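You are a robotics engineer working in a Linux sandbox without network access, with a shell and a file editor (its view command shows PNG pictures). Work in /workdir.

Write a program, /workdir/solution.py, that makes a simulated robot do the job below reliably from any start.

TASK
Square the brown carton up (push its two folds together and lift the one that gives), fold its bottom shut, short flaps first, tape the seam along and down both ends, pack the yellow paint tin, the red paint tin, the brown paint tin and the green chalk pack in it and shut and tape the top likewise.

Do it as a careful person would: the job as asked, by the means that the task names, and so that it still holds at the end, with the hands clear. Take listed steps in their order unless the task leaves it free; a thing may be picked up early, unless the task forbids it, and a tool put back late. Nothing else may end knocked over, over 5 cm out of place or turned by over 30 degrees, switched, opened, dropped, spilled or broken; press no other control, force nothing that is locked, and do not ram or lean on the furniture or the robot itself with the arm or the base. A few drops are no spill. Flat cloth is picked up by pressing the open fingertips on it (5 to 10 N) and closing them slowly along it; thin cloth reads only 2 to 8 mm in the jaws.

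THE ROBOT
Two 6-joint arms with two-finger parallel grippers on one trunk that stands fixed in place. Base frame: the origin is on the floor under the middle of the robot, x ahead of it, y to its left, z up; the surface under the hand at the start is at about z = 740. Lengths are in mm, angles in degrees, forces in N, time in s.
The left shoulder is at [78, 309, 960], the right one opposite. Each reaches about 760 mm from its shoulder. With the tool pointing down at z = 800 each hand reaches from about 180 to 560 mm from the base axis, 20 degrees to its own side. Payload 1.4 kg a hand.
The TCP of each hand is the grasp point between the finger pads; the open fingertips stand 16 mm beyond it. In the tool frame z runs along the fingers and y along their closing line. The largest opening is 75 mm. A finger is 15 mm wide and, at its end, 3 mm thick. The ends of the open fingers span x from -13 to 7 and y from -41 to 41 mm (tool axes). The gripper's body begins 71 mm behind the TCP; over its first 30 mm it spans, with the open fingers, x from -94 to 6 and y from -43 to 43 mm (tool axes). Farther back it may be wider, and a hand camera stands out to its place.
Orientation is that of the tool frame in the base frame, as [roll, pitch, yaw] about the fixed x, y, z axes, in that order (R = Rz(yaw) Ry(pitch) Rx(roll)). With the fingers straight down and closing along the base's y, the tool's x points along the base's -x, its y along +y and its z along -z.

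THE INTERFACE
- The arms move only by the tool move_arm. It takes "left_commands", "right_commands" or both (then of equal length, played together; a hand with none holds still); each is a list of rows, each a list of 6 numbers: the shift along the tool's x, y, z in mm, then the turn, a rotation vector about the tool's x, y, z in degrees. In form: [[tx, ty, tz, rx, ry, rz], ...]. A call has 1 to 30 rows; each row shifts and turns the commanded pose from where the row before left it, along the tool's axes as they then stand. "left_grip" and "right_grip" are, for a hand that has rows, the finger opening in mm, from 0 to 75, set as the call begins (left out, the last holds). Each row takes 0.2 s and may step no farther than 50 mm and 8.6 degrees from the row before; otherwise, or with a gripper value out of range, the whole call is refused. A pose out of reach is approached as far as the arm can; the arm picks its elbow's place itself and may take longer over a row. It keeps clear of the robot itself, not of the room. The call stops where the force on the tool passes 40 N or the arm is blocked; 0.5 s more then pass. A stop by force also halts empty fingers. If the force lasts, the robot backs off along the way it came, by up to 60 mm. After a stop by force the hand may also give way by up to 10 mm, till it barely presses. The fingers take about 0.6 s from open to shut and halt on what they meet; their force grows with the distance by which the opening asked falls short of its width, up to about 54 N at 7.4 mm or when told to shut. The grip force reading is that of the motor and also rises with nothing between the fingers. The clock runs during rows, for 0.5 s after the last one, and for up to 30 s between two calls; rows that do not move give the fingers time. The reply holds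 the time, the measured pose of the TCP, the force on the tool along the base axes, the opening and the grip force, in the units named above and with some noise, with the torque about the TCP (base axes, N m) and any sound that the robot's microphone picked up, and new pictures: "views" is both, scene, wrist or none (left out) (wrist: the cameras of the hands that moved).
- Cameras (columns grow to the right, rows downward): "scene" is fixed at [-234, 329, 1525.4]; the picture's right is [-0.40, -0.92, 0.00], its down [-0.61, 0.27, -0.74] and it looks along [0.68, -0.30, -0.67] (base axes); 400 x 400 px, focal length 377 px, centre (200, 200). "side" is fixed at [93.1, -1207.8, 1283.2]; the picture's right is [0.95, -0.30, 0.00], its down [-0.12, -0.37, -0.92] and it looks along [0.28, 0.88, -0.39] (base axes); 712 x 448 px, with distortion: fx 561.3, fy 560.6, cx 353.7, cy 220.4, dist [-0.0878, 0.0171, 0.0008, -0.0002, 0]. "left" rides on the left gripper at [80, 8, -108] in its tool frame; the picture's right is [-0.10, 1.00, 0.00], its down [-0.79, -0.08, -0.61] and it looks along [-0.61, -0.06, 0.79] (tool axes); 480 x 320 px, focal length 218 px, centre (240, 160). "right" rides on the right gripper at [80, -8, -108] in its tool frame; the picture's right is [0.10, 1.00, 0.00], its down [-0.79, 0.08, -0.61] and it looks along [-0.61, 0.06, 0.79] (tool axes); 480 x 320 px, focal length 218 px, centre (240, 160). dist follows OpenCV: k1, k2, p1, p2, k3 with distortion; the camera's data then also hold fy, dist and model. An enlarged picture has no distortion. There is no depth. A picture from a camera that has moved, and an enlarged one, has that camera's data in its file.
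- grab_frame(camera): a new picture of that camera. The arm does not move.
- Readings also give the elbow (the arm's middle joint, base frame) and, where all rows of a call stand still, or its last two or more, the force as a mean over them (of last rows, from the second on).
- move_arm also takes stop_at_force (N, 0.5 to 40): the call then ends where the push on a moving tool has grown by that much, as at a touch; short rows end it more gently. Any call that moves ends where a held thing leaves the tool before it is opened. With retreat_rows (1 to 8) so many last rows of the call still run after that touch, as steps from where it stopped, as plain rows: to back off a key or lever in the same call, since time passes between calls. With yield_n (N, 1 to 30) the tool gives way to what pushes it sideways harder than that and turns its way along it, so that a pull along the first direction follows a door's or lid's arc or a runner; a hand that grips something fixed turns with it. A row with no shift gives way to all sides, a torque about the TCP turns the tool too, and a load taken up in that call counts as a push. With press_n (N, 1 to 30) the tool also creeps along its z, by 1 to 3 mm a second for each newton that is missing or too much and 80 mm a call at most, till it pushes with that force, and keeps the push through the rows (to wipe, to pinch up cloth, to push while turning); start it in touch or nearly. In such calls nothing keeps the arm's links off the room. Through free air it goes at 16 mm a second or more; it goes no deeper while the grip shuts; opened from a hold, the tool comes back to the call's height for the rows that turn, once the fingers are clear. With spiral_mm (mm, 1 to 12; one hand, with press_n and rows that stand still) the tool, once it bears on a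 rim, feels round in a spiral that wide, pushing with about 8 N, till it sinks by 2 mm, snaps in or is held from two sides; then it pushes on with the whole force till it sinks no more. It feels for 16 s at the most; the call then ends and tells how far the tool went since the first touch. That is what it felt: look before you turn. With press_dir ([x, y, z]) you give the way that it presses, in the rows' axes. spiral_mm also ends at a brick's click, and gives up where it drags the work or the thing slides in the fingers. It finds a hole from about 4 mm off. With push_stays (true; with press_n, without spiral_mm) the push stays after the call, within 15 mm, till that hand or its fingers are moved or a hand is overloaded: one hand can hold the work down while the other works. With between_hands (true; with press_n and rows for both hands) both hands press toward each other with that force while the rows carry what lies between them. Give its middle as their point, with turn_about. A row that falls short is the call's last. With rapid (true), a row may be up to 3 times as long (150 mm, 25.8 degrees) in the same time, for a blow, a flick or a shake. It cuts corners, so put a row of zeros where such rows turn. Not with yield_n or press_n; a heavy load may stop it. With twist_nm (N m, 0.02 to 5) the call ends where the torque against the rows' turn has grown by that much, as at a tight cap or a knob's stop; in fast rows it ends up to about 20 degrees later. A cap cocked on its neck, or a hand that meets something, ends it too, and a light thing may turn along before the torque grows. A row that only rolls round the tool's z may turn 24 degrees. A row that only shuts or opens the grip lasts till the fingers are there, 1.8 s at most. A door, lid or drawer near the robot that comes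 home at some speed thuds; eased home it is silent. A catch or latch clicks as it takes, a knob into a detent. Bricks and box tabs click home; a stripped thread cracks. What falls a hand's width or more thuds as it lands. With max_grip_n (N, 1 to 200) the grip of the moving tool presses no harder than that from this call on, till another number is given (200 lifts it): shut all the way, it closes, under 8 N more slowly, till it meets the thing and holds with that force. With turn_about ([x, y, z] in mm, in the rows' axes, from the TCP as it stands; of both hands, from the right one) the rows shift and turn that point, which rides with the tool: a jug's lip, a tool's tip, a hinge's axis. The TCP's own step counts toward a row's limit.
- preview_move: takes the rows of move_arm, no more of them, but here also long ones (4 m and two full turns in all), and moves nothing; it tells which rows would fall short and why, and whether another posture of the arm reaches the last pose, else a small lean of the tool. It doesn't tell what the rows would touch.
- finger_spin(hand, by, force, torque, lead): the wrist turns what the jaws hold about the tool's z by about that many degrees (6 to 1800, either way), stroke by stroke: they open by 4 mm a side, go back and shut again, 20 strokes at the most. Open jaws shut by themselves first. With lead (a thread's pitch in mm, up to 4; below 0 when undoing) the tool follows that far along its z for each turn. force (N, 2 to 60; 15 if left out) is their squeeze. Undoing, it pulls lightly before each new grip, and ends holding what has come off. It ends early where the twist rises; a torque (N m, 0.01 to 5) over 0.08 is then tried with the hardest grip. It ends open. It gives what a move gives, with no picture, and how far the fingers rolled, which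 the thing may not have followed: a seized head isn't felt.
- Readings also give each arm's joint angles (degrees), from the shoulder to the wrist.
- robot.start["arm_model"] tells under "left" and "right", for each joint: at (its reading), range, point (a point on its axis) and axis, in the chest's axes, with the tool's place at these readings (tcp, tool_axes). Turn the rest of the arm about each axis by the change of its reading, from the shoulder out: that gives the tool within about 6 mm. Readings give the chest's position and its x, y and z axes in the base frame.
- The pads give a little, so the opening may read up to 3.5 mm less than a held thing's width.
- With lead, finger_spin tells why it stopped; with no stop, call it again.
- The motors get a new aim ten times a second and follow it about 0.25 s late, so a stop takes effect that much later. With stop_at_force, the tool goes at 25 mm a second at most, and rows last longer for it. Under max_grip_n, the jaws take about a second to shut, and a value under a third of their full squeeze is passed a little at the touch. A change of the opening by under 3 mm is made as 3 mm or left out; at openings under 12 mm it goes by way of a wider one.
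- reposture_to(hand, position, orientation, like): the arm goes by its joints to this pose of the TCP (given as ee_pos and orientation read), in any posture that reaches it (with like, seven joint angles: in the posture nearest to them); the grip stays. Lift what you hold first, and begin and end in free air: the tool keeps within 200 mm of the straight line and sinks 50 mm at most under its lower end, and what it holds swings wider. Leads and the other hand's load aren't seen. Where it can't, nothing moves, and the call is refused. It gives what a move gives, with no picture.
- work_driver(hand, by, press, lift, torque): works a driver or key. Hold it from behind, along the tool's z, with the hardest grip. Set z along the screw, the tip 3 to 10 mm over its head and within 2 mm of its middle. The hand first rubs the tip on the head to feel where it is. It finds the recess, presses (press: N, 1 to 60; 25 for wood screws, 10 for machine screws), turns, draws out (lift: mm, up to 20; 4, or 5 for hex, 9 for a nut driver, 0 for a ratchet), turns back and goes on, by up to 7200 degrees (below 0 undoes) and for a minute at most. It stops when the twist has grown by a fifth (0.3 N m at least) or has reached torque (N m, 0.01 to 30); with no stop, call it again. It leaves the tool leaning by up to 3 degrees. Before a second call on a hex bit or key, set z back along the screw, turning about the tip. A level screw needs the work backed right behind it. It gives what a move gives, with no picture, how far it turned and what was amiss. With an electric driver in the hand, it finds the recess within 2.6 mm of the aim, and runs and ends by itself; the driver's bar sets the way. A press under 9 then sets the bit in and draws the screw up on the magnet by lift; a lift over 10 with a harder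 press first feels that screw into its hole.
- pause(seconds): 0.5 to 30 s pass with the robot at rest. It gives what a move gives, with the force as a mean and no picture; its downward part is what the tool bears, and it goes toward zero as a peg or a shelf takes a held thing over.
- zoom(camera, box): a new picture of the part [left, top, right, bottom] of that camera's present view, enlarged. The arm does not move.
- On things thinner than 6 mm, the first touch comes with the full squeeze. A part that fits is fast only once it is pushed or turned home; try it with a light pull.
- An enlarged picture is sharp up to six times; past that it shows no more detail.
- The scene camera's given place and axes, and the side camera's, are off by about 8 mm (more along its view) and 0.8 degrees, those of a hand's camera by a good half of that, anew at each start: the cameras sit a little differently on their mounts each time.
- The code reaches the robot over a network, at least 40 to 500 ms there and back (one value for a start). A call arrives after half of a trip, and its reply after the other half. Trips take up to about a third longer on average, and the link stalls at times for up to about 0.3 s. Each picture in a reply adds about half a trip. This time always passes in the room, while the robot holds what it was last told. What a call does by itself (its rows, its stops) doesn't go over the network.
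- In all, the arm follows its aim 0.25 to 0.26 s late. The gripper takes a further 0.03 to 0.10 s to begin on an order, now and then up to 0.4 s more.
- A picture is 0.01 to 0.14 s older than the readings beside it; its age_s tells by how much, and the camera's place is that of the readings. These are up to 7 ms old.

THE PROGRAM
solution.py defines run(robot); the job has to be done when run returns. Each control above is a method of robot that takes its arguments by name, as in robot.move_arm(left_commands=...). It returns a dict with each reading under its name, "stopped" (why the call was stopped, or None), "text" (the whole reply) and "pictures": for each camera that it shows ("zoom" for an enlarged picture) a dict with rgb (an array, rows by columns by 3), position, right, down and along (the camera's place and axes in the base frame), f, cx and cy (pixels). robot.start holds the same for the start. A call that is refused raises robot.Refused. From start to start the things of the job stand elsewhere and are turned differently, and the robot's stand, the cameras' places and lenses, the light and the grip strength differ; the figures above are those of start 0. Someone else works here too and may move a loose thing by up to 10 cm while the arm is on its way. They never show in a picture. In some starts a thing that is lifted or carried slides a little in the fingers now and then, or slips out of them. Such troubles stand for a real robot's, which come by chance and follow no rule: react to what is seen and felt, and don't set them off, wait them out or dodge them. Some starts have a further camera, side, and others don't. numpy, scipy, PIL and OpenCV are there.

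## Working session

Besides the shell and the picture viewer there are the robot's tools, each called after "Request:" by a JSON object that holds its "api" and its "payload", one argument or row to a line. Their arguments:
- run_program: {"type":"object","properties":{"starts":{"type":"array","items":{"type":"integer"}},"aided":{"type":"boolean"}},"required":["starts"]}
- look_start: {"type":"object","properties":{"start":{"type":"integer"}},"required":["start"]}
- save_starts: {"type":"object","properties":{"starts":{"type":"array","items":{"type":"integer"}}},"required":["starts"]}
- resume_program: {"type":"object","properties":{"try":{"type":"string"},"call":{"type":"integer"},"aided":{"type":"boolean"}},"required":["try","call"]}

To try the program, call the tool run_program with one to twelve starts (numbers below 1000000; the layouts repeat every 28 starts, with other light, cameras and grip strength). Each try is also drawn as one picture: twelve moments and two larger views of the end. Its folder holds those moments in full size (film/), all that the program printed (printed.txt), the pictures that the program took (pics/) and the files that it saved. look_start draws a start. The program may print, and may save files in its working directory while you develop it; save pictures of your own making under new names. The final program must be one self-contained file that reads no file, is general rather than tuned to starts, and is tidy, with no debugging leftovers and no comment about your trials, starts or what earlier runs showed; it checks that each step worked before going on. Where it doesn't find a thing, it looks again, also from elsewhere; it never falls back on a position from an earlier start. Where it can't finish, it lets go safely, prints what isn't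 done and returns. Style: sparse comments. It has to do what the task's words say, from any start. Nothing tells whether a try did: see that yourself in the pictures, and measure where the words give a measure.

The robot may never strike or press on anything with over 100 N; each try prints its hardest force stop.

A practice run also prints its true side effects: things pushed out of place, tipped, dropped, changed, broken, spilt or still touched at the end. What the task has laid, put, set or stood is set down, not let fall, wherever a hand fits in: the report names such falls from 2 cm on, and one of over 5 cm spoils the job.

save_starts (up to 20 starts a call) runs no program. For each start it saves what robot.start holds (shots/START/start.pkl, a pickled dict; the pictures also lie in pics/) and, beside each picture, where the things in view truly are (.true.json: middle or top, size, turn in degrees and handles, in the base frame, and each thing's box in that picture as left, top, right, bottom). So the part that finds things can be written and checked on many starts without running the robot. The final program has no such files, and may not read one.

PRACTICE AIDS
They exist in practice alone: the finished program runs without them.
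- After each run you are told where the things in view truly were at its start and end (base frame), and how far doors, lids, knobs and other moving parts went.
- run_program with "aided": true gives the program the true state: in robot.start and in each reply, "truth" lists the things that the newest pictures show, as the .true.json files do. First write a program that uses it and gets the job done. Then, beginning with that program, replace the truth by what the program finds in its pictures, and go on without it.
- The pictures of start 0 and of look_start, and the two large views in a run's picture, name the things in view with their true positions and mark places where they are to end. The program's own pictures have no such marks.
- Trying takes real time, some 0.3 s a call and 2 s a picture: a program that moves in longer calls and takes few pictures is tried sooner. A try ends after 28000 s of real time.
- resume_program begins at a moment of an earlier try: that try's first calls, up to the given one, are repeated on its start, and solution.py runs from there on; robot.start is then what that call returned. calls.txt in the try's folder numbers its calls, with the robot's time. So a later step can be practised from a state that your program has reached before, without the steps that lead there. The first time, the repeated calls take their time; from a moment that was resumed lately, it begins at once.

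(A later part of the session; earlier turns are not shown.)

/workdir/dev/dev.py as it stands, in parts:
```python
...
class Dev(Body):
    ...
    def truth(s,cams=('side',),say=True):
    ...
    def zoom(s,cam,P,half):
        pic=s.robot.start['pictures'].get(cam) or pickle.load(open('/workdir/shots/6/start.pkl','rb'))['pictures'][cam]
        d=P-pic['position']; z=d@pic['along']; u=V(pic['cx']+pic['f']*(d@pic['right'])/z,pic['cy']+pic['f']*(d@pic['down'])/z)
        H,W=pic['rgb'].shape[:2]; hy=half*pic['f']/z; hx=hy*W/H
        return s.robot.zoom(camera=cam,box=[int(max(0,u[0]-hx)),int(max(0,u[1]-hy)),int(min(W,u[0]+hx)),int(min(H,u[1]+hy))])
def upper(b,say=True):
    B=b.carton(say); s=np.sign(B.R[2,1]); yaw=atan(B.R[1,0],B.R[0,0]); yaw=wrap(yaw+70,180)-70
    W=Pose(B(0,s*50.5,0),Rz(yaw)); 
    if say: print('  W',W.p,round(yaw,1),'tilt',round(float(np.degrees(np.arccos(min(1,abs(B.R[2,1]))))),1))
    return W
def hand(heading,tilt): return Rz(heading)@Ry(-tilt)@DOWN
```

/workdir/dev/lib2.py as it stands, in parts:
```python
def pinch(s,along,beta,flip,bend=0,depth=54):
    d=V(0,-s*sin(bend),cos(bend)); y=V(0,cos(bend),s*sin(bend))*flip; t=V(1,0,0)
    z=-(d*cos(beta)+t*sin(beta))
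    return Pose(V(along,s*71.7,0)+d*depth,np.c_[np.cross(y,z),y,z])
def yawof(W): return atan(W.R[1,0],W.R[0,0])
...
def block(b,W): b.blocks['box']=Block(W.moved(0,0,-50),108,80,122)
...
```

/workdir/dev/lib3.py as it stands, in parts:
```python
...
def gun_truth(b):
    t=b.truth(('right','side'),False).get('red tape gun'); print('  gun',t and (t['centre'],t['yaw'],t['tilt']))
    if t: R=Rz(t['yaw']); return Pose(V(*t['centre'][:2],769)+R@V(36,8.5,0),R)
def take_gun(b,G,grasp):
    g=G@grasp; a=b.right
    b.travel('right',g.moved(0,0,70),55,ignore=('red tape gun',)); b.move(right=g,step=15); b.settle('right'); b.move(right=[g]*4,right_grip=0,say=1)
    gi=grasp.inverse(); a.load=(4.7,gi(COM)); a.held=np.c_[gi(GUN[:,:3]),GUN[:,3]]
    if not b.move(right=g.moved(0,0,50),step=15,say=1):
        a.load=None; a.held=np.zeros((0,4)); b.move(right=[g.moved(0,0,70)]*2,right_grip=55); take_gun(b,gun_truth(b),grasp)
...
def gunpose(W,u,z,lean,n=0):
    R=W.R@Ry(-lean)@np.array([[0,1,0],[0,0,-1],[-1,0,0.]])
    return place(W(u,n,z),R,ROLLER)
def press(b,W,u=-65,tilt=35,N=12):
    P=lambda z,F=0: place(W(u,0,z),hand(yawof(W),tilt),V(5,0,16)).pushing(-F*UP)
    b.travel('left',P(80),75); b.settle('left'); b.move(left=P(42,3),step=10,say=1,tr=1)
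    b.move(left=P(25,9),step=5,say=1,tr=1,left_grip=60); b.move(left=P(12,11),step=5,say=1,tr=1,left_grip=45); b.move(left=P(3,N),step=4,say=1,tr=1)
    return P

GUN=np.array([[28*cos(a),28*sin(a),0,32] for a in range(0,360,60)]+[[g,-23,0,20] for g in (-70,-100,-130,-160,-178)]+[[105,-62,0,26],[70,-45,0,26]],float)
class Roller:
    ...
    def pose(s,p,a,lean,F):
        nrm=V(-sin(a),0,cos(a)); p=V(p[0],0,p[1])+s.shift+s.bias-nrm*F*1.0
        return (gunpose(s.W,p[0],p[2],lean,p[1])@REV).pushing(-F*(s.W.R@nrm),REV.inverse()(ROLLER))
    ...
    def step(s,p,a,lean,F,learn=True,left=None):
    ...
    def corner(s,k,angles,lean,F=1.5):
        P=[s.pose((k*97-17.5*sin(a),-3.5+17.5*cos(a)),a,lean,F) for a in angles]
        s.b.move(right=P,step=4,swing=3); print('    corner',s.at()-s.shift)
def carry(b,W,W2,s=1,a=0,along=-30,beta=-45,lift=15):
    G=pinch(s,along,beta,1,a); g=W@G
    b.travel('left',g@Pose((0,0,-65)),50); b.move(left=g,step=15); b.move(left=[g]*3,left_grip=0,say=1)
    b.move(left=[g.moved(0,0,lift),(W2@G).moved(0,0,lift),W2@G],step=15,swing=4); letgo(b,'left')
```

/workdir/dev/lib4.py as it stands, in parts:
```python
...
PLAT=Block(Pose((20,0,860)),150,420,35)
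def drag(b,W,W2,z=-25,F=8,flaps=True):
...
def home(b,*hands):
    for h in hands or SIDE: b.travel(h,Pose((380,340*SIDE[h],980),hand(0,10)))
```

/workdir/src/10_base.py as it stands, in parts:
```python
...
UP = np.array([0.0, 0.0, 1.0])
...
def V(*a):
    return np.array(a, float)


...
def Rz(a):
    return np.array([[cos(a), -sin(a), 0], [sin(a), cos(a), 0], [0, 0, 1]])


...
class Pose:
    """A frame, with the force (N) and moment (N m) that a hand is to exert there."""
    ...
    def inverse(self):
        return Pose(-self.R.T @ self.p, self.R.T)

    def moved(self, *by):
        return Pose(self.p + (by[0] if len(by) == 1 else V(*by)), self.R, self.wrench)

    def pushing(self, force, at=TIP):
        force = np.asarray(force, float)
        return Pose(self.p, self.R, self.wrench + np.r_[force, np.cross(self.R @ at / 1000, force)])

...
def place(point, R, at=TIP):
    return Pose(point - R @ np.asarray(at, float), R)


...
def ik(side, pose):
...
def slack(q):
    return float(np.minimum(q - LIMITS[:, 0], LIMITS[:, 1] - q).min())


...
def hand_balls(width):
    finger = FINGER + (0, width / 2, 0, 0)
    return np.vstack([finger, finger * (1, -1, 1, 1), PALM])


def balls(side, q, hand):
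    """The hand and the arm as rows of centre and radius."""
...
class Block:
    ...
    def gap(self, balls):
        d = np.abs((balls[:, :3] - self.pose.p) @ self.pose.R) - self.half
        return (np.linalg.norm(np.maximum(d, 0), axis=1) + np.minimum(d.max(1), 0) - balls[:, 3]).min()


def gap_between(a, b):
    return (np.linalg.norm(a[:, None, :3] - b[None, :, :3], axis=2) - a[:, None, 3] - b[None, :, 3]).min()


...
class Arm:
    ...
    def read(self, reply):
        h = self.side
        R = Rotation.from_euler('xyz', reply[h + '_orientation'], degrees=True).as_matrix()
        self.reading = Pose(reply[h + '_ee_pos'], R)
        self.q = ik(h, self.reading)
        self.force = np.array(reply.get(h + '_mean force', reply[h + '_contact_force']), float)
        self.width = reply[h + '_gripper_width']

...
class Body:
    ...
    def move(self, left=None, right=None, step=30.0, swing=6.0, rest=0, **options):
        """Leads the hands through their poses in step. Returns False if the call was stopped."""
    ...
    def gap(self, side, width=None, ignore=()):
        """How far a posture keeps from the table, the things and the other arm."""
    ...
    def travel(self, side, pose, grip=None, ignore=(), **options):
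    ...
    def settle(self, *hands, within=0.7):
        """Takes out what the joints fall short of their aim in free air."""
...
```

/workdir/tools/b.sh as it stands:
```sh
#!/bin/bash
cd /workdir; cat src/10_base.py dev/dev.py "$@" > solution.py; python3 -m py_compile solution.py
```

Request:
{"api": "resume_program", "payload": {
  "try": "079_start6",
  "call": 961,
  "aided": true
}}

```text
start 6: the program ran to its end; ended at 1095 s after 44 calls; force stops 0; side effects: none; picture: runs/080_start6/film.png
truly, at the start (base frame, mm): brown carton middle [420.0, -60.0, 742.0], turned -90.0 degrees; yellow paint tin middle [457.0, 199.0, 759.0], turned 2.0 degrees; brown carton inside top [375.0, -60.0, 813.0], turned -90.0 degrees; red paint tin middle [604.0, 130.0, 759.0], turned -175.0 degrees; brown paint tin middle [474.0, 302.0, 759.0], turned -159.0 degrees; green chalk pack middle [342.0, 296.0, 753.0], turned -70.0 degrees; brown carton left bottom flap middle [338.0, -30.0, 748.0], turned to 0.0 degrees (shut 90.0, open 0.0); brown carton front bottom flap middle [334.0, -60.0, 742.0], turned to 0.0 degrees (shut 90.0, open 0.0); brown carton left wall middle [420.0, -30.0, 748.0], turned to 2.0 degrees (shut 90.0, open 0.0); brown carton back bottom flap middle [334.0, -200.0, 751.0], turned to 0.0 degrees (shut 90.0, open 0.0); brown carton right bottom flap middle [338.0, -230.0, 744.0], turned to -0.0 degrees (shut 90.0, open 0.0); brown carton back wall middle [420.0, -200.0, 751.0], turned to 178.0 degrees (shut 90.0, open 0.0); brown carton left top flap middle [502.0, -30.0, 748.0], turned to 0.0 degrees (shut 90.0, open 0.0); brown carton front top flap middle [506.0, -60.0, 742.0], turned to 0.0 degrees (shut 90.0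, open 0.0); brown carton right wall middle [420.0, -230.0, 744.0], turned to 2.0 degrees (shut 90.0, open 0.0); brown carton back top flap middle [506.0, -200.0, 751.0], turned to 0.0 degrees (shut 90.0, open 0.0)
truly, at the end (base frame, mm): brown carton middle [542.0, -118.0, 792.0], turned -88.0 degrees; red paint tin middle [514.0, -100.0, 765.0], turned 17.0 degrees; brown paint tin middle [514.0, -158.0, 766.0], turned 23.0 degrees; green chalk pack middle [437.0, -92.0, 760.0], turned 2.0 degrees; brown carton left top flap middle [469.0, -56.0, 842.0], turned to 86.5 degrees (shut 90.0, open 0.0); brown carton back top flap middle [399.0, -127.0, 879.0], turned to -0.5 degrees (shut 90.0, open 0.0); brown carton left wall middle [467.0, -21.0, 793.0], turned to 88.0 degrees (shut 90.0, open 0.0); brown carton front top flap middle [529.0, -118.0, 876.0], turned to 21.7 degrees (shut 90.0, open 0.0); brown carton right top flap middle [472.0, -189.0, 847.0], turned to 77.4 degrees (shut 90.0, open 0.0); brown carton left bottom flap middle [469.0, -56.0, 746.0], turned to 89.7 degrees (shut 90.0, open 0.0); brown carton back wall middle [399.0, -127.0, 793.0], turned to 92.0 degrees (shut 90.0, open 0.0); brown carton front bottom flap middle [506.0, -119.0, 742.0], turned to 89.8 degrees (shut 90.0, open 0.0); brown carton right wall middle [474.0, -224.0, 793.0], turned to 88.0 degrees (shut 90.0, open 0.0); brown carton right bottom flap middle [471.0, -189.0, 746.0], turned to 89.7 degrees (shut 90.0, open 0.0); carton leaflet middle [789.0, -150.0, 873.0], turned -90.0 degrees; red tape gun middle [406.0, -410.0, 769.0], turned 64.0 degrees
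truly, parts that move: brown carton left bottom flap turns from 90 (shut) to 0 (open) degrees: 0 at the start, 0 to 89.7 on the way, 89.7 at the end; brown carton front bottom flap turns from 90 (shut) to 0 (open) degrees: 0 at the start, 0 to 89.9 on the way, 89.8 at the end; brown carton left wall turns from 90 (shut) to 0 (open) degrees: 2 at the start, 2 to 88.1 on the way, 88 at the end; brown carton back bottom flap turns from 90 (shut) to 0 (open) degrees: 0 at the start, 0 to 89.9 on the way, 89.9 at the end; brown carton right bottom flap turns from 90 (shut) to 0 (open) degrees: -0 at the start, -0 to 89.7 on the way, 89.7 at the end; brown carton back wall turns from 90 (shut) to 0 (open) degrees: 178 at the start, 91.9 to 178 on the way, 92 at the end; brown carton left top flap turns from 90 (shut) to 0 (open) degrees: 0 at the start, 0 to 146.2 on the way, 86.5 at the end; brown carton front top flap turns from 90 (shut) to 0 (open) degrees: 0 at the start, -1.3 to 44.1 on the way, 21.7 at the end
  T 963 brown[544, -118, 792]y-88t90 lt=77 rt=77 th=88
  W [ 472.2 -123.   843.5] -88.0 tilt 0.8
  971 r p [ 425.7 -126.2  867.5] err [-5.8 -1.8 -4.2] rot [-0.8  1.1 -0.2] F [-0.4 -0.5  1.1] w 75.1
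  T 972 brown[544, -118, 792]y-88t90 lt=78 rt=77 th=88
  973 r p [ 425.  -126.5  852.2] err [-6.4 -2.1 -7.5] rot [-1.   1.4 -0.1] F [1.6 0.9 3. ] w 75.1
  T 974 brown[544, -118, 793]y-88t90 lt=91 rt=90 th=88
  975 r p [ 424.4 -126.8  841.2] err [-7.1 -2.4 -8.5] rot [-1.1  1.3 -0.1] F [1.2 0.  3.9] w 75.1
  T 976 brown[543, -118, 793]y-88t90 lt=101 rt=100 th=88
  981 r p [ 428.9 -125.1  898.8] err [-2.6 -0.7 -0.9] rot [-0.6  0.2 -0.2] F [-0.4 -0.2 -2.7] w 75.1
  T 982 brown[544, -118, 792]y-88t90 lt=77 rt=77 th=88
  983 r p [ 423.2 -128.3  850.8] err [-8.3 -4.  -8.9] rot [-1.1  1.5 -0.2] F [0.1 0.4 3.4] w 74.9
  T 984 brown[543, -118, 793]y-88t90 lt=92 rt=91 th=88
  987 l p [539.4 -35.5 902.8] err [-1.6 -0.9  4.3] rot [ 0.1 -0.3  0.3] F [-6.1  2.9  1.4] w 2.5
  T 988 brown[543, -118, 793]y-88t90 lt=93 rt=91 th=88
  989 l p [512.  -36.5 895.5] err [-1.9 -1.   4.2] rot [ 0.1 -0.   0.1] F [ 7.9 -2.6 -0.3] w 2.5
  T 991 brown[543, -118, 793]y-88t90 ft=30 lb=90 lt=93 rt=92 th=88
  W [ 470.5 -123.   843.5] -88.0 tilt 0.0
  992 l p [500.1 -36.3 886.5] err [-2.6 -0.4  3.8] rot [-0.   0.5  0.2] F [ 3.2 -1.3  3.3] w 2.5
  T 994 brown[542, -118, 793]y-88t90 ft=44 lb=90 lt=93 rt=92 th=88
  W [ 470.5 -123.   843.5] -88.0 tilt 0.0
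  995 l p [499.9 -36.2 886.3] err [-2.8 -0.3  3.6] rot [-0.   0.5  0.2] F [0.3 0.5 5.3] w 2.5
  T 997 brown[542, -118, 793]y-88t90 ft=44 lb=90 lt=93 rt=92 th=88
  W [ 470.5 -123.   843.5] -88.0 tilt 0.0
  T 1002 brown[542, -118, 793]y-88t90 ft=22 lb=90 lt=94 rt=92 th=88
  1004 r p [ 430.3 -124.8  972.8] err [-1.2 -0.4  3.1] rot [ 0.  -0.4 -0.1] F [-4.9 -3.5 -2.1] w 75.1
  T 1005 brown[542, -118, 792]y-88t90 ft=22 lb=90 lt=86 rt=77 th=88
```

```bash
cd /workdir; cat >> dev/lib4.py <<'E'
def up(b):
    W=upper(b); W=Pose((*W.p[:2],b.top),W.R); block(b,W); return W
def long_flap(b,W,s,beta=-83,along=-86,N=3):
    yaw=yawof(W); n,tilt,free={1:(-35,12,44),-1:(-8,8,32)}[s]
    H=lambda z,F=0: place(W(0,n,z),hand(yaw+90,tilt),V(-3,0,16)).pushing(-F*UP)
    G=lambda a: W@pinch(s,along,beta,1,a)
    def P(a):
        g=G(a); k=min(1,max(0,a)/25); h=W(along,s*71.7,0)
        g=g.pushing(-N*UP*min(1,a/10+.3),g.R.T@(h-g.p)); g.wrench=g.wrench+np.r_[0,0,0,W.R[:,0]*s*0.28*k]; return g
    b.travel('right',H(85),75); b.move(right=H(60),step=15); b.settle('right'); b.move(right=[H(20),H(-4,4)],step=6,say=1,tr=1)
    b.travel('left',G(0)@Pose((0,0,-50)),45); b.move(left=G(0),step=15); b.move(left=[G(0)]*3,left_grip=0,say=1,tr=1)
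    b.move(left=[P(a) for a in np.linspace(0,free,7)[1:]],step=10,swing=4,say=1,tr=1); b.zoom('side',W.p,200)
    b.move(right=[H(20),H(90)],step=15,tr=1)
    b.move(left=[P(a) for a in np.linspace(free,82,7)[1:]],step=10,swing=4,say=1,tr=1)
    b.move(left=[P(a) for a in (70,60,50)]+[G(42)],step=10,swing=4)
    b.move(left=[b.left.aim]*2,left_grip=20); b.move(left=b.left.aim@Pose((0,0,-50)),tr=1); b.zoom('side',W.p,200)
E
cat > dev/i2.py <<'E'
def run(robot):
    b=Dev(robot,('079_start6',961)); b.top=844.5
    for s in (1,-1): long_flap(b,up(b),s)
    home(b); drag(b,up(b),Pose((430,-80,844.5),Rz(-30))); home(b); up(b)
E
tools/b.sh dev/lib2.py dev/lib3.py dev/lib4.py dev/i2.py
```

```text
(no output)
```

Request:
{"api": "resume_program", "payload": {
  "try": "079_start6",
  "call": 961,
  "aided": true
}}

```text
start 6: the program ran to its end; ended at 1094 s after 72 calls; force stops 0; side effects: none; picture: runs/081_start6/film.png
truly, at the start (base frame, mm): brown carton middle [420.0, -60.0, 742.0], turned -90.0 degrees; yellow paint tin middle [457.0, 199.0, 759.0], turned 2.0 degrees; brown carton inside top [375.0, -60.0, 813.0], turned -90.0 degrees; red paint tin middle [604.0, 130.0, 759.0], turned -175.0 degrees; brown paint tin middle [474.0, 302.0, 759.0], turned -159.0 degrees; green chalk pack middle [342.0, 296.0, 753.0], turned -70.0 degrees; brown carton left bottom flap middle [338.0, -30.0, 748.0], turned to 0.0 degrees (shut 90.0, open 0.0); brown carton front bottom flap middle [334.0, -60.0, 742.0], turned to 0.0 degrees (shut 90.0, open 0.0); brown carton left wall middle [420.0, -30.0, 748.0], turned to 2.0 degrees (shut 90.0, open 0.0); brown carton back bottom flap middle [334.0, -200.0, 751.0], turned to 0.0 degrees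 (shut 90.0, open 0.0); brown carton right bottom flap middle [338.0, -230.0, 744.0], turned to -0.0 degrees (shut 90.0, open 0.0); brown carton back wall middle [420.0, -200.0, 751.0], turned to 178.0 degrees (shut 90.0, open 0.0); brown carton left top flap middle [502.0, -30.0, 748.0], turned to 0.0 degrees (shut 90.0, open 0.0); brown carton front top flap middle [506.0, -60.0, 742.0], turned to 0.0 degrees (shut 90.0, open 0.0); brown carton right wall middle [420.0, -230.0, 744.0], turned to 2.0 degrees (shut 90.0, open 0.0); brown carton back top flap middle [506.0, -200.0, 751.0], turned to 0.0 degrees (shut 90.0, open 0.0)
truly, at the end (base frame, mm): brown carton middle [469.0, -19.0, 792.0], turned -31.0 degrees; brown carton back top flap middle [411.0, -125.0, 871.0], turned to 40.1 degrees (shut 90.0, open 0.0); red tape gun middle [450.0, -433.0, 769.0], turned 35.0 degrees; brown carton back wall middle [399.0, -144.0, 793.0], turned to 91.9 degrees (shut 90.0, open 0.0); brown carton right top flap middle [490.0, -117.0, 841.0], turned to 87.8 degrees (shut 90.0, open 0.0); brown carton right wall middle [521.0, -134.0, 793.0], turned to 88.1 degrees (shut 90.0, open 0.0); brown carton left top flap middle [378.0, -47.0, 841.0], turned to 87.8 degrees (shut 90.0, open 0.0); brown carton front top flap middle [457.0, -38.0, 870.0], turned to 39.9 degrees (shut 90.0, open 0.0); brown carton left wall middle [347.0, -29.0, 793.0], turned to 88.1 degrees (shut 90.0, open 0.0)
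truly, parts that move: brown carton left bottom flap turns from 90 (shut) to 0 (open) degrees: 0 at the start, 0 to 89.7 on the way, 89.7 at the end; brown carton front bottom flap turns from 90 (shut) to 0 (open) degrees: 0 at the start, 0 to 0 on the way, 0 at the end; brown carton left wall turns from 90 (shut) to 0 (open) degrees: 2 at the start, 2 to 88.1 on the way, 88.1 at the end; brown carton back bottom flap turns from 90 (shut) to 0 (open) degrees: 0 at the start, 0 to 0 on the way, 0 at the end; brown carton right bottom flap turns from 90 (shut) to 0 (open) degrees: -0 at the start, -0 to -0 on the way, -0 at the end; brown carton back wall turns from 90 (shut) to 0 (open) degrees: 178 at the start, 91.9 to 178 on the way, 91.9 at the end; brown carton left top flap turns from 90 (shut) to 0 (open) degrees: 0 at the start, 0 to 91.4 on the way, 87.8 at the end; brown carton front top flap turns from 90 (shut) to 0 (open) degrees: 0 at the start, -1.2 to 80.2 on the way, 39.9 at the end
  T 963 brown[544, -118, 792]y-88t90 lt=77 rt=77 th=88
  W [ 472.2 -123.   843.5] -88.0 tilt 0.8
  971 r p [ 426.2 -128.1  852.8] err [-4.7 -3.7 -2.7] rot [-0.4  0.8  0.1] F [-0.1  0.7  2.3] w 75.1
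  T 972 brown[544, -118, 793]y-88t90 lt=90 rt=90 th=88
  975 l p [539.  -33.3 902. ] err [-1.9  1.3  3.5] rot [0.2 0.  0.4] F [-3.3  2.2  1.2] w 2.5
  T 976 brown[543, -118, 793]y-88t90 lt=91 rt=90 th=88
  977 l p [500.8 -35.  886.9] err [-2.6  0.8  3.6] rot [0.2 0.6 0.7] F [-0.9  1.5  3.1] w 2.5
  T 978 brown[543, -118, 793]y-88t90 ft=43 lt=91 rt=90 th=88
  T 981 brown[543, -118, 793]y-88t90 ft=43 lt=88 rt=84 th=88
  982 l p [484.1 -36.1 856.8] err [-3.3  0.3  4.7] rot [-0.2  1.   0.2] F [-3.6  2.3  8.1] w 2.5
  T 983 brown[542, -119, 793]y-89t90 ft=80 lt=89 rt=89 th=88
  T 987 brown[543, -120, 792]y-89t90 ft=40 lt=88 rt=84 th=88
  T 990 brown[543, -120, 792]y-89t90 ft=40 lb=90 lt=88 rt=84 th=88
  W [ 471.2 -124.   843.5] -88.6 tilt 0.8
  998 r p [ 452.6 -124.   852.5] err [-5.4  0.3 -3.4] rot [-0.4  1.2  0.3] F [4.9 2.3 6.7] w 75.1
  T 999 brown[543, -120, 792]y-89t90 ft=42 lb=90 lt=90 rt=90 th=88
  NEAR 1001 11
  1002 l p [395.7 -39.7 899.6] err [-1.7  0.1  1.1] rot [ 0.5 -0.2  0.4] F [-2.7  2.4  1. ] w 2.5
  T 1003 brown[543, -119, 792]y-88t90 ft=42 lb=90 lt=91 rt=90 th=88
  1004 l p [425.5 -36.5 891. ] err [-0.5  2.6  0.7] rot [ 0.3 -1.1  0.3] F [-5.9  1.5  2. ] w 2.5
  NEAR 1004 5
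  T 1005 brown[544, -119, 792]y-88t90 ft=40 kt=30 lb=90 lt=91 rt=91 th=88
  T 1008 brown[544, -119, 792]y-88t90 ft=40 kt=30 lb=90 lt=88 rt=87 th=88
  1009 l p [451.4 -35.7 854.8] err [0.6 2.8 2.7] rot [ 0.1 -1.6  0.8] F [-6.3  1.4  5.9] w 2.5
  T 1010 brown[546, -117, 792]y-87t90 ft=40 kt=80 lb=90 lt=89 rt=89 th=88
  T 1014 brown[547, -117, 792]y-87t90 ft=40 kt=40 lb=90 lt=88 rt=88 th=88
  T 1019 brown[547, -117, 792]y-87t90 ft=40 kt=40 lb=90 lt=88 rt=88 th=88
  W [ 475.7 -122.5  843.5] -87.2 tilt 0.8
left (9.405795805444342, (45, 185))
right (-1.7324004336345595, (35, 110))
  1028 l p [333.  -20.3 834.8] err [5.2 3.  3.8] rot [ 0.4 -1.1  1.3] F [-2.1  1.5 -2.3] w 0.0
  1028 r p [ 524.  -154.8  820.8] err [ 1.3 -5.9 -0.3] rot [-1.1 -0.8  0.3] F [-7.2 -1.3  3. ] w 0.0
  LIMIT 1029 right [  -1.7   -0.    77.    35.    89.    19.  -104. ]
  LIMIT 1031 right [  0.9  -2.   71.   41.   87.   25.  -97. ]
  T 1033 brown[469, -19, 792]y-31t90 ft=40 kt=40 lt=88 rt=88 th=88
  W [434.4 -80.9 843.5] -31.1 tilt 0.8
```

```bash
cd /workdir; cat > scratch/k9.py <<'E'
exec(open('src/10_base.py').read()); exec(open('dev/dev.py').read()); exec(open('dev/lib2.py').read()); exec(open('dev/lib3.py').read()); exec(open('dev/lib4.py').read())
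gi=REV.inverse(); HB=np.vstack([hand_balls(22),np.c_[gi(GUN[:,:3]),GUN[:,3]]])
def tape_way():
    return [(115.5,-55,0),(115.5,-10,0),(92,15.5,0),(35,15.5,0),(-25,15.5,27),(-82,15.5,52),(-97,14,58),(-115.5,-5,58),(-115.5,-55,58),(-115.5,-55,30),(-135,-55,28),(-160,0,28)]
for top in (911.5,844.5):
  for (x,y,yaw) in ((430,-80,-30),(450,-80,-40),(440,-110,-40),(450,-60,-45),(420,-100,-20),(470,-100,-50)):
    W=Pose((x,y,top),Rz(yaw)); Q=[ik('right',gunpose(W,*w)@REV) for w in tape_way()]
    S=[balls('right',q,HB) for q in Q]
    print(top,x,y,yaw,'slack',V(*[slack(q) for q in Q]).round(),'plat',round(min(PLAT.gap(s) for s in S)))
    best=[]
    for u,n,hd,tl,fl in itertools.product((-30,0,30,60),(50,),range(-120,-10,15),(20,30,40,50),(1,-1)):
        R=hand(hd,tl)@Rz(90*fl); sc=99
        for z in (0,35):
            q=ik('left',place(W(u,n,z),R,V(-3,0,16))); sc=min(sc,slack(q))
            if sc<0: break
            L=balls('left',q,hand_balls(0)); sc=min([sc]+[gap_between(L,s)/2 for s in S[5:]])
        best.append((round(sc,1),u,n,hd,tl,fl))
    print('   ',sorted(best)[-3:])
E
python3 scratch/k9.py
```

```text
911.5 430 -80 -30 slack [33. 33. 34. 39. 49. 34. 31. 30. 23. 31. 31. 43.] plat 46
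    [(np.float64(19.4), -30, 50, -90, 50, -1), (np.float64(19.6), 0, 50, -90, 50, -1), (np.float64(20.5), 60, 50, -30, 30, -1)]
911.5 450 -80 -40 slack [41. 41. 43. 49. 54. 44. 43. 43. 37. 39. 41. 53.] plat 54
    [(np.float64(2.2), -30, 50, -90, 40, -1), (np.float64(8.4), 0, 50, -90, 50, -1), (np.float64(8.5), -30, 50, -90, 50, -1)]
911.5 440 -110 -40 slack [37. 37. 39. 45. 49. 38. 37. 36. 30. 34. 35. 47.] plat 50
    [(np.float64(5.9), 60, 50, -45, 40, -1), (np.float64(8.4), 0, 50, -90, 50, -1), (np.float64(8.5), -30, 50, -90, 50, -1)]
911.5 450 -60 -45 slack [48. 48. 51. 58. 58. 47. 42. 39. 39. 48. 49. 55.] plat 56
    [(-3.1, 60, 50, -75, 50, 1), (-3.1, 60, 50, -60, 30, -1), (np.float64(1.7), -30, 50, -90, 50, -1)]
911.5 420 -100 -20 slack [24. 24. 24. 27. 47. 24. 20. 17.  7. 23. 24. 36.] plat 46
    [(22.7, 30, 50, -90, 50, -1), (np.float64(23.1), 0, 50, -90, 40, -1), (np.float64(30.5), 0, 50, -90, 50, -1)]
911.5 470 -100 -50 slack [48. 48. 50. 57. 57. 48. 42. 40. 40. 47. 48. 56.] plat 72
    [(-1.0, 30, 50, -75, 50, 1), (-0.9, -30, 50, -60, 20, -1), (-0.2, 60, 50, -75, 50, 1)]
844.5 430 -80 -30 slack [33. 33. 34. 39. 36. 22. 21. 21. 16. 19. 20. 30.] plat -6
    [(np.float64(19.8), -30, 50, -105, 50, -1), (np.float64(19.8), 30, 50, -90, 50, -1), (np.float64(20.7), 60, 50, -30, 30, -1)]
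844.5 450 -80 -40 slack [41. 41. 43. 49. 40. 34. 35. 36. 24. 30. 31. 40.] plat 7
    [(np.float64(8.4), 30, 50, -90, 50, -1), (np.float64(8.5), -30, 50, -90, 50, -1), (9.5, -30, 50, -105, 50, -1)]
844.5 440 -110 -40 slack [37. 37. 39. 45. 36. 28. 28. 29. 21. 23. 24. 34.] plat 5
    [(np.float64(8.4), 30, 50, -90, 50, -1), (np.float64(8.5), -30, 50, -90, 50, -1), (11.0, -30, 50, -105, 50, -1)]
844.5 450 -60 -45 slack [48. 48. 51. 58. 44. 45. 42. 39. 31. 39. 40. 50.] plat 14
    [(np.float64(2.6), -30, 50, -90, 50, -1), (np.float64(2.7), 0, 50, -90, 50, -1), (np.float64(3.8), -30, 50, -105, 50, -1)]
844.5 420 -100 -20 slack [24. 24. 24. 27. 33. 10.  7.  4. -1. 10. 10. 21.] plat -10
    [(np.float64(23.1), 0, 50, -90, 40, -1), (np.float64(30.5), 0, 50, -90, 50, -1), (np.float64(30.8), 30, 50, -90, 50, -1)]
844.5 470 -100 -50 slack [48. 48. 50. 57. 44. 44. 42. 40. 31. 38. 39. 49.] plat 36
    [(-1.0, 30, 50, -75, 50, 1), (-0.9, -30, 50, -75, 20, -1), (-0.2, 60, 50, -75, 50, 1)]
```

```bash
cd /workdir; cat > scratch/k9.py <<'E'
exec(open('src/10_base.py').read()); exec(open('dev/dev.py').read()); exec(open('dev/lib2.py').read()); exec(open('dev/lib3.py').read()); exec(open('dev/lib4.py').read())
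gi=REV.inverse(); HB=np.vstack([hand_balls(22),np.c_[gi(GUN[:,:3]),GUN[:,3]]])
def tape_way():
    return [(145,-45,0),(115.5,-55,0),(115.5,-10,0),(92,15.5,0),(35,15.5,0),(-25,15.5,27),(-82,15.5,52),(-97,14,58),(-115.5,-5,58),(-115.5,-55,58),(-115.5,-55,30),(-135,-55,28),(-160,0,28)]
for top in (911.5,844.5):
  for (x,y,yaw) in itertools.product((440,460),(-50,-80),(-26,-32)):
    W=Pose((x,y,top),Rz(yaw)); Q=[ik('right',gunpose(W,*w)@REV) for w in tape_way()]
    S=[balls('right',q,HB) for q in Q]
    out=[]
    for u,n,hd,tl,fl in ((60,50,-30,30,-1),(60,50,-40,40,-1),(30,50,-40,35,-1),(0,50,-90,50,-1),(0,50,-75,45,-1)):
        R=hand(hd,tl)@Rz(90*fl); q=[ik('left',place(W(u,n,z),R,V(-3,0,16))) for z in (0,35)]
        L=balls('left',q[0],hand_balls(0)); out.append((round(min(map(slack,q))),round(min(gap_between(L,s) for s in S[6:]))))
    q=[ik('left',place(W(-72,0,z),hand(yaw,42),V(5,0,16))) for z in (80,0)]; L=balls('left',q[1],hand_balls(45))
    g=[ik('left',W@pinch(-1,-86,-83,1,42))]; g2=[ik('left',W@pinch(1,-86,-83,1,42))]
    print(top,x,y,yaw,'slack',round(min(map(slack,Q))),'plat',round(min(PLAT.gap(s) for s in S)),out,'straddle',round(min(map(slack,q))),round(min(gap_between(L,s) for s in S[:5])),'flapdrag',round(slack(g[0])),round(PLAT.gap(balls('left',g[0],hand_balls(0)))),round(slack(g2[0])),round(PLAT.gap(balls('left',g2[0],hand_balls(0)))))
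E
python3 scratch/k9.py
```

```text
911.5 440 -50 -26 slack 24 plat 50 [(26, 43), (36, 5), (36, -8), (32, 48), (47, 8)] straddle 52 78 flapdrag 23 25 24 71
911.5 440 -50 -32 slack 32 plat 49 [(25, 17), (35, 15), (36, 3), (30, 35), (45, -5)] straddle 54 78 flapdrag 22 28 23 70
911.5 440 -80 -26 slack 18 plat 50 [(22, 43), (33, 5), (33, -8), (29, 48), (43, 8)] straddle 50 78 flapdrag 25 25 27 71
911.5 440 -80 -32 slack 26 plat 49 [(18, 30), (33, 15), (33, 3), (26, 35), (41, -5)] straddle 52 78 flapdrag 24 28 25 71
911.5 460 -50 -26 slack 24 plat 59 [(21, 43), (37, 5), (37, -8), (22, 48), (40, 8)] straddle 52 78 flapdrag 24 45 25 73
911.5 460 -50 -32 slack 33 plat 58 [(18, 14), (36, 15), (37, 3), (19, 35), (38, -5)] straddle 54 78 flapdrag 23 48 23 74
911.5 460 -80 -26 slack 18 plat 59 [(12, 43), (33, 5), (34, -8), (18, 48), (36, 8)] straddle 46 78 flapdrag 26 45 27 74
911.5 460 -80 -32 slack 26 plat 58 [(8, 24), (30, 15), (33, 3), (15, 35), (34, -5)] straddle 49 78 flapdrag 24 48 25 75
844.5 440 -50 -26 slack 15 plat 1 [(26, 43), (36, 5), (36, -8), (41, 48), (54, 8)] straddle 58 78 flapdrag 3 4 5 4
844.5 440 -50 -32 slack 21 plat 1 [(25, 19), (35, 15), (36, 3), (39, 35), (54, -5)] straddle 56 78 flapdrag 0 6 2 5
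844.5 440 -80 -26 slack 12 plat 1 [(23, 43), (33, 5), (33, -8), (38, 48), (52, 8)] straddle 63 78 flapdrag 7 5 9 5
844.5 440 -80 -32 slack 17 plat 1 [(23, 28), (33, 15), (33, 3), (36, 35), (50, -5)] straddle 62 78 flapdrag 5 8 6 6
844.5 460 -50 -26 slack 15 plat 5 [(27, 42), (37, 5), (37, -8), (33, 48), (49, 8)] straddle 61 78 flapdrag 4 10 6 9
844.5 460 -50 -32 slack 20 plat 5 [(27, 12), (36, 15), (37, 3), (30, 35), (47, -5)] straddle 60 78 flapdrag 3 15 4 12
844.5 460 -80 -26 slack 12 plat 5 [(25, 43), (34, 5), (34, -8), (29, 48), (45, 8)] straddle 60 78 flapdrag 9 12 11 11
844.5 460 -80 -32 slack 17 plat 5 [(24, 23), (34, 15), (34, 3), (27, 35), (43, -5)] straddle 62 78 flapdrag 7 17 8 14
```

```bash
cd /workdir; cat >> dev/lib4.py <<'E'
def tape(b,W):
    b.keep.pop('roller',0); b.blocks['box']=Block(W.moved(0,0,(740+W.p[2]+55)/2-W.p[2]),104,76,(W.p[2]+55-740)/2)
    b.travel('right',gunpose(W,145,-45,0)@REV); b.settle('right')
    P=press(b,W,-72,42); W=Pose((*upper(b).p[:2],W.p[2]),W.R); Z=lambda: b.zoom('side',W(0,0,0),150)
    r=Roller(b,W)
    b.move(right=r.pose((119,-55),-90,0,0),step=5); b.settle('right')
    for z in (-55,-45,-35,-25,-16,-10): r.step((115.5,z),-90,0,6.5)
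    r.step((115.5,-10),-90,0,1.5,False); r.corner(1,range(-90,1,15),0); r.step((93,15.5),0,0,1.5,False)
    for u in (92,80,65,50,35): r.step((u,15.5),0,0,6)
    b.move(left=[P(4,0),P(20),P(20).moved(W.R@V(-100,60,50))],tr=1); Z()
    b.blocks['box']=Block(W.moved(0,0,(740+W.p[2]+3)/2-W.p[2]),104,76,(W.p[2]+3-740)/2)
    H=lambda z,F=0,S=0: place(W(0,52,z),hand(-90,50)@Rz(-90),V(-3,0,16)).pushing(-F*UP-S*W.R[:,0])
    b.travel('left',Pose((330,330,1000),hand(-30,30)),0)
    for u in (20,5,-10,-25,-40,-55,-70,-82): r.step((u,15.5),0,np.interp(u,(-82,35),(52,0)),6)
    b.travel('left',H(35)); b.settle('left'); b.move(left=[H(8),H(4,15)],step=8,say=1,tr=1); Z()
    r.step((-90,15.5),0,55,6); r.step((-90,15.5),0,57,1.5,False); r.corner(-1,range(0,91,15),58); r.step((-115.5,-9),90,58,1.5,False)
    Z=lambda: b.zoom('scene',W(-100,0,-20),90)
    for z in (-9,-20,-32,-44,-55): r.step((-115.5,z),90,58,6.5,left=H(4,15,3))
    b.truth(); Z()
    for l in (52,46,40,34,28): r.step((-115.5,-55),90,l,5,False)
    b.move(right=r.pose((-135,-55),90,28,0),left=H(4,15),step=5); print(b.reply.get('heard')); Z()
    b.move(right=r.pose((-150,30),90,28,0),left=[H(4,0),H(35)],step=10,tr=1); Z()
E
cat > dev/i3.py <<'E'
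def run(robot):
    b=Dev(robot,('081_start6',1019)); b.top=844.5
    W=up(b); carry(b,W,Pose((460,-60,844.5),Rz(-28)),1,40,-30,-45,0); home(b,'left'); W=up(b)
    take_gun(b,gun_truth(b),REV)
    tape(b,W)
E
tools/b.sh dev/lib2.py dev/lib3.py dev/lib4.py dev/i3.py
```

```text
(no output)
```

Request:
{"api": "resume_program", "payload": {
  "try": "081_start6",
  "call": 1019,
  "aided": true
}}

```text
start 6: the program crashed; ended at 1142 s after 57 calls; force stops 0; side effects: carton back top is still touched; carton front top is still touched; tape gun is still touched; picture: runs/082_start6/film.png
truly, at the start (base frame, mm): brown carton middle [420.0, -60.0, 742.0], turned -90.0 degrees; yellow paint tin middle [457.0, 199.0, 759.0], turned 2.0 degrees; brown carton inside top [375.0, -60.0, 813.0], turned -90.0 degrees; red paint tin middle [604.0, 130.0, 759.0], turned -175.0 degrees; brown paint tin middle [474.0, 302.0, 759.0], turned -159.0 degrees; green chalk pack middle [342.0, 296.0, 753.0], turned -70.0 degrees; brown carton left bottom flap middle [338.0, -30.0, 748.0], turned to 0.0 degrees (shut 90.0, open 0.0); brown carton front bottom flap middle [334.0, -60.0, 742.0], turned to 0.0 degrees (shut 90.0, open 0.0); brown carton left wall middle [420.0, -30.0, 748.0], turned to 2.0 degrees (shut 90.0, open 0.0); brown carton back bottom flap middle [334.0, -200.0, 751.0], turned to 0.0 degrees (shut 90.0, open 0.0); brown carton right bottom flap middle [338.0, -230.0, 744.0], turned to -0.0 degrees (shut 90.0, open 0.0); brown carton back wall middle [420.0, -200.0, 751.0], turned to 178.0 degrees (shut 90.0, open 0.0); brown carton left top flap middle [502.0, -30.0, 748.0], turned to 0.0 degrees (shut 90.0, open 0.0);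 brown carton front top flap middle [506.0, -60.0, 742.0], turned to 0.0 degrees (shut 90.0, open 0.0); brown carton right wall middle [420.0, -230.0, 744.0], turned to 2.0 degrees (shut 90.0, open 0.0); brown carton back top flap middle [506.0, -200.0, 751.0], turned to 0.0 degrees (shut 90.0, open 0.0)
truly, at the end (base frame, mm): brown carton middle [516.0, 51.0, 792.0], turned -52.0 degrees; brown carton inside top [459.0, 7.0, 748.0], turned -52.0 degrees; brown carton left top flap middle [421.0, 59.0, 839.0], turned to 90.0 degrees (shut 90.0, open 0.0); brown carton left wall middle [398.0, 86.0, 792.0], turned to 88.1 degrees (shut 90.0, open 0.0); red tape gun middle [541.0, -125.0, 942.0], turned -97.0 degrees; brown carton back top flap middle [433.0, -18.0, 843.0], turned to 90.3 degrees (shut 90.0, open 0.0); brown carton front top flap middle [487.0, 29.0, 843.0], turned to 90.3 degrees (shut 90.0, open 0.0); brown carton back wall middle [405.0, -40.0, 792.0], turned to 91.9 degrees (shut 90.0, open 0.0); brown carton right top flap middle [500.0, -47.0, 839.0], turned to 90.0 degrees (shut 90.0, open 0.0); brown carton right wall middle [522.0, -75.0, 792.0], turned to 88.1 degrees (shut 90.0, open 0.0); carton leaflet middle [789.0, -150.0, 873.0], turned -90.0 degrees
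truly, parts that move: brown carton left bottom flap turns from 90 (shut) to 0 (open) degrees: 0 at the start, 0 to 0 on the way, 0 at the end; brown carton front bottom flap turns from 90 (shut) to 0 (open) degrees: 0 at the start, 0 to 0 on the way, 0 at the end; brown carton left wall turns from 90 (shut) to 0 (open) degrees: 2 at the start, 2 to 88.1 on the way, 88.1 at the end; brown carton back bottom flap turns from 90 (shut) to 0 (open) degrees: 0 at the start, 0 to 89.9 on the way, 89.9 at the end; brown carton right bottom flap turns from 90 (shut) to 0 (open) degrees: -0 at the start, -0 to -0 on the way, -0 at the end; brown carton back wall turns from 90 (shut) to 0 (open) degrees: 178 at the start, 91.9 to 178 on the way, 91.9 at the end; brown carton left top flap turns from 90 (shut) to 0 (open) degrees: 0 at the start, 0 to 91.4 on the way, 90 at the end; brown carton front top flap turns from 90 (shut) to 0 (open) degrees: 0 at the start, -1.2 to 90.3 on the way, 90.3 at the end
  0.2] rot [ 0.2 -0.5 -0.1] F [ 1.2  0.8 -7.8] w 21.8
  1050 l p [408.4  72.7 896.1] err [-4.   4.2 -5.6] rot [0.7 1.2 0.3] F [ 1.8 -1.5  3.9] w 74.5
  T 1051 brown[516, 51, 793]y-52t90 ft=46 kt=39 lt=88 rt=88 th=88
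  1052 l p [403.7  75.6 874.4] err [ -8.6   7.1 -10.3] rot [1.4 2.6 0.1] F [ 0.7 -0.1  8.9] w 59.8
  T 1053 brown[516, 51, 792]y-52t90 ft=71 kt=63 lt=89 rt=89 th=88
  1054 l p [403.2  75.4 862.6] err [-9.1  6.9 -9.2] rot [1.3 2.2 0.1] F [-4.2  1.9 11.5] w 44.5
  T 1055 brown[515, 51, 793]y-52t90 ft=84 kb=90 kt=82 lt=90 rt=89 th=88
  1056 l p [403.8  76.6 856.1] err [-8.6  8.1 -6.6] rot [1.2 2.1 0.4] F [-1.7  0.9 14.2] w 44.5
  T 1057 brown[516, 51, 792]y-52t90 ft=90 kt=90 lt=90 rt=90 th=88
  T 1059 brown[516, 51, 792]y-52t90 ft=90 kt=90 lt=90 rt=90 th=88
  W [460.1   5.9 843. ] -52.4 tilt 0.5
    1066 [115.5 -55. ] l 0 F 6.5 e [-3.2  0.   1. ] shift [0. 0. 0.] bias [0. 0. 0.] rip
   1067 heard: snap, rip
    1067 [115.5 -45. ] l 0 F 6.5 e [-0.   0.4 -1.2] shift [-3.2  0.  -0. ] bias [ 0.  -0.  -0.6] snap, rip
    1068 [115.5 -35. ] l 0 F 6.5 e [0.1 0.7 0.9] shift [-3.2  0.  -0. ] bias [-0.  -0.3  0.1] rip
    1069 [115.5 -25. ] l 0 F 6.5 e [ 0.3  0.4 -0.5] shift [-3.1  0.  -0. ] bias [ 0.  -0.7 -0.5] 
    1070 [115.5 -16. ] l 0 F 6.5 e [ 0.  -0.  -1.3] shift [-2.8  0.  -0. ] bias [ 0.  -0.9 -0.1] 
    1071 [115.5 -10. ] l 0 F 6.5 e [ 0.  -0.2 -0.2] shift [-2.8  0.  -0. ] bias [-0.  -0.9  0.7] rip
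    1072 [115.5 -10. ] l 0 F 1.5 e [ 1.7 -1.7  0.1] shift [-2.8  0.  -0. ] bias [-0.  -0.8  0.8] 
    corner [108.1  -2.9   7.8]
    1074 [93.  15.5] l 0 F 1.5 e [ 9.8 -1.6 -0.7] shift [-2.8  0.  -0. ] bias [-0.  -0.8  0.8] 
    1075 [92.  15.5] l 0 F 6.0 e [ 21.8 -19.6 -20. ] shift [-2.8  0.  -0. ] bias [-0.  -0.8  0.8] rip
    1076 [80.  15.5] l 0 F 6.0 e [ 32.4 -24.8 -36.4] shift [ -2.8   0.  -20. ] bias [-13.1  11.    0. ] 
Traceback (most recent call last):
  File "solution.py", line 691, in run
    tape(b,W)
    ~~~~^^^^^
  File "solution.py", line 673, in tape
    for u in (92,80,65,50,35): r.step((u,15.5),0,0,6)
                               ~~~~~~^^^^^^^^^^^^^^^^
  File "solution.py", line 575, in step
    if np.abs(e).max()>25: raise Trouble('roller')
                           ^^^^^^^^^^^^^^^^^^^^^^^
<run_path>.Trouble: roller
```

```bash
cd /workdir; head -20 runs/082_start6/printed.txt | cut -c1-200
```

```text
  T 1021 brown[547, -117, 792]y-87t90 ft=40 kt=40 lt=88 rt=88 th=88
  W [ 475.7 -122.5  843.5] -87.2 tilt 0.8
  1024 l p [511.4 -88.4 893. ] err [0.3 2.3 7.1] rot [ 0.2 -0.3  0.5] F [-2.5  3.9  1.6] w 2.5
  T 1030 brown[516, 51, 792]y-52t90 ft=33 kt=36 lt=87 rt=88 th=88
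  W [460.6   5.9 843.5] -52.4 tilt 0.8
  gun ([406.0, -410.0, 769.0], 64.0, 0)
  1038 r p [ 399.8 -458.   769.2] err [ 1.  -0.3  0.2] rot [ 0.1 -0.2 -0.1] F [ 0.1  1.4 -0.6] w 21.8
  1039 r p [ 399.8 -458.7  819.2] err [ 1.  -1.   0.2] rot [ 0.2 -0.5 -0.1] F [ 1.2  0.8 -7.8] w 21.8
  1050 l p [408.4  72.7 896.1] err [-4.   4.2 -5.6] rot [0.7 1.2 0.3] F [ 1.8 -1.5  3.9] w 74.5
  T 1051 brown[516, 51, 793]y-52t90 ft=46 kt=39 lt=88 rt=88 th=88
  1052 l p [403.7  75.6 874.4] err [ -8.6   7.1 -10.3] rot [1.4 2.6 0.1] F [ 0.7 -0.1  8.9] w 59.8
  T 1053 brown[516, 51, 792]y-52t90 ft=71 kt=63 lt=89 rt=89 th=88
  1054 l p [403.2  75.4 862.6] err [-9.1  6.9 -9.2] rot [1.3 2.2 0.1] F [-4.2  1.9 11.5] w 44.5
  T 1055 brown[515, 51, 793]y-52t90 ft=84 kb=90 kt=82 lt=90 rt=89 th=88
  1056 l p [403.8  76.6 856.1] err [-8.6  8.1 -6.6] rot [1.2 2.1 0.4] F [-1.7  0.9 14.2] w 44.5
  T 1057 brown[516, 51, 792]y-52t90 ft=90 kt=90 lt=90 rt=90 th=88
  T 1059 brown[516, 51, 792]y-52t90 ft=90 kt=90 lt=90 rt=90 th=88
  W [460.1   5.9 843. ] -52.4 tilt 0.5
    1066 [115.5 -55. ] l 0 F 6.5 e [-3.2  0.   1. ] shift [0. 0. 0.] bias [0. 0. 0.] rip
   1067 heard: snap, rip
```

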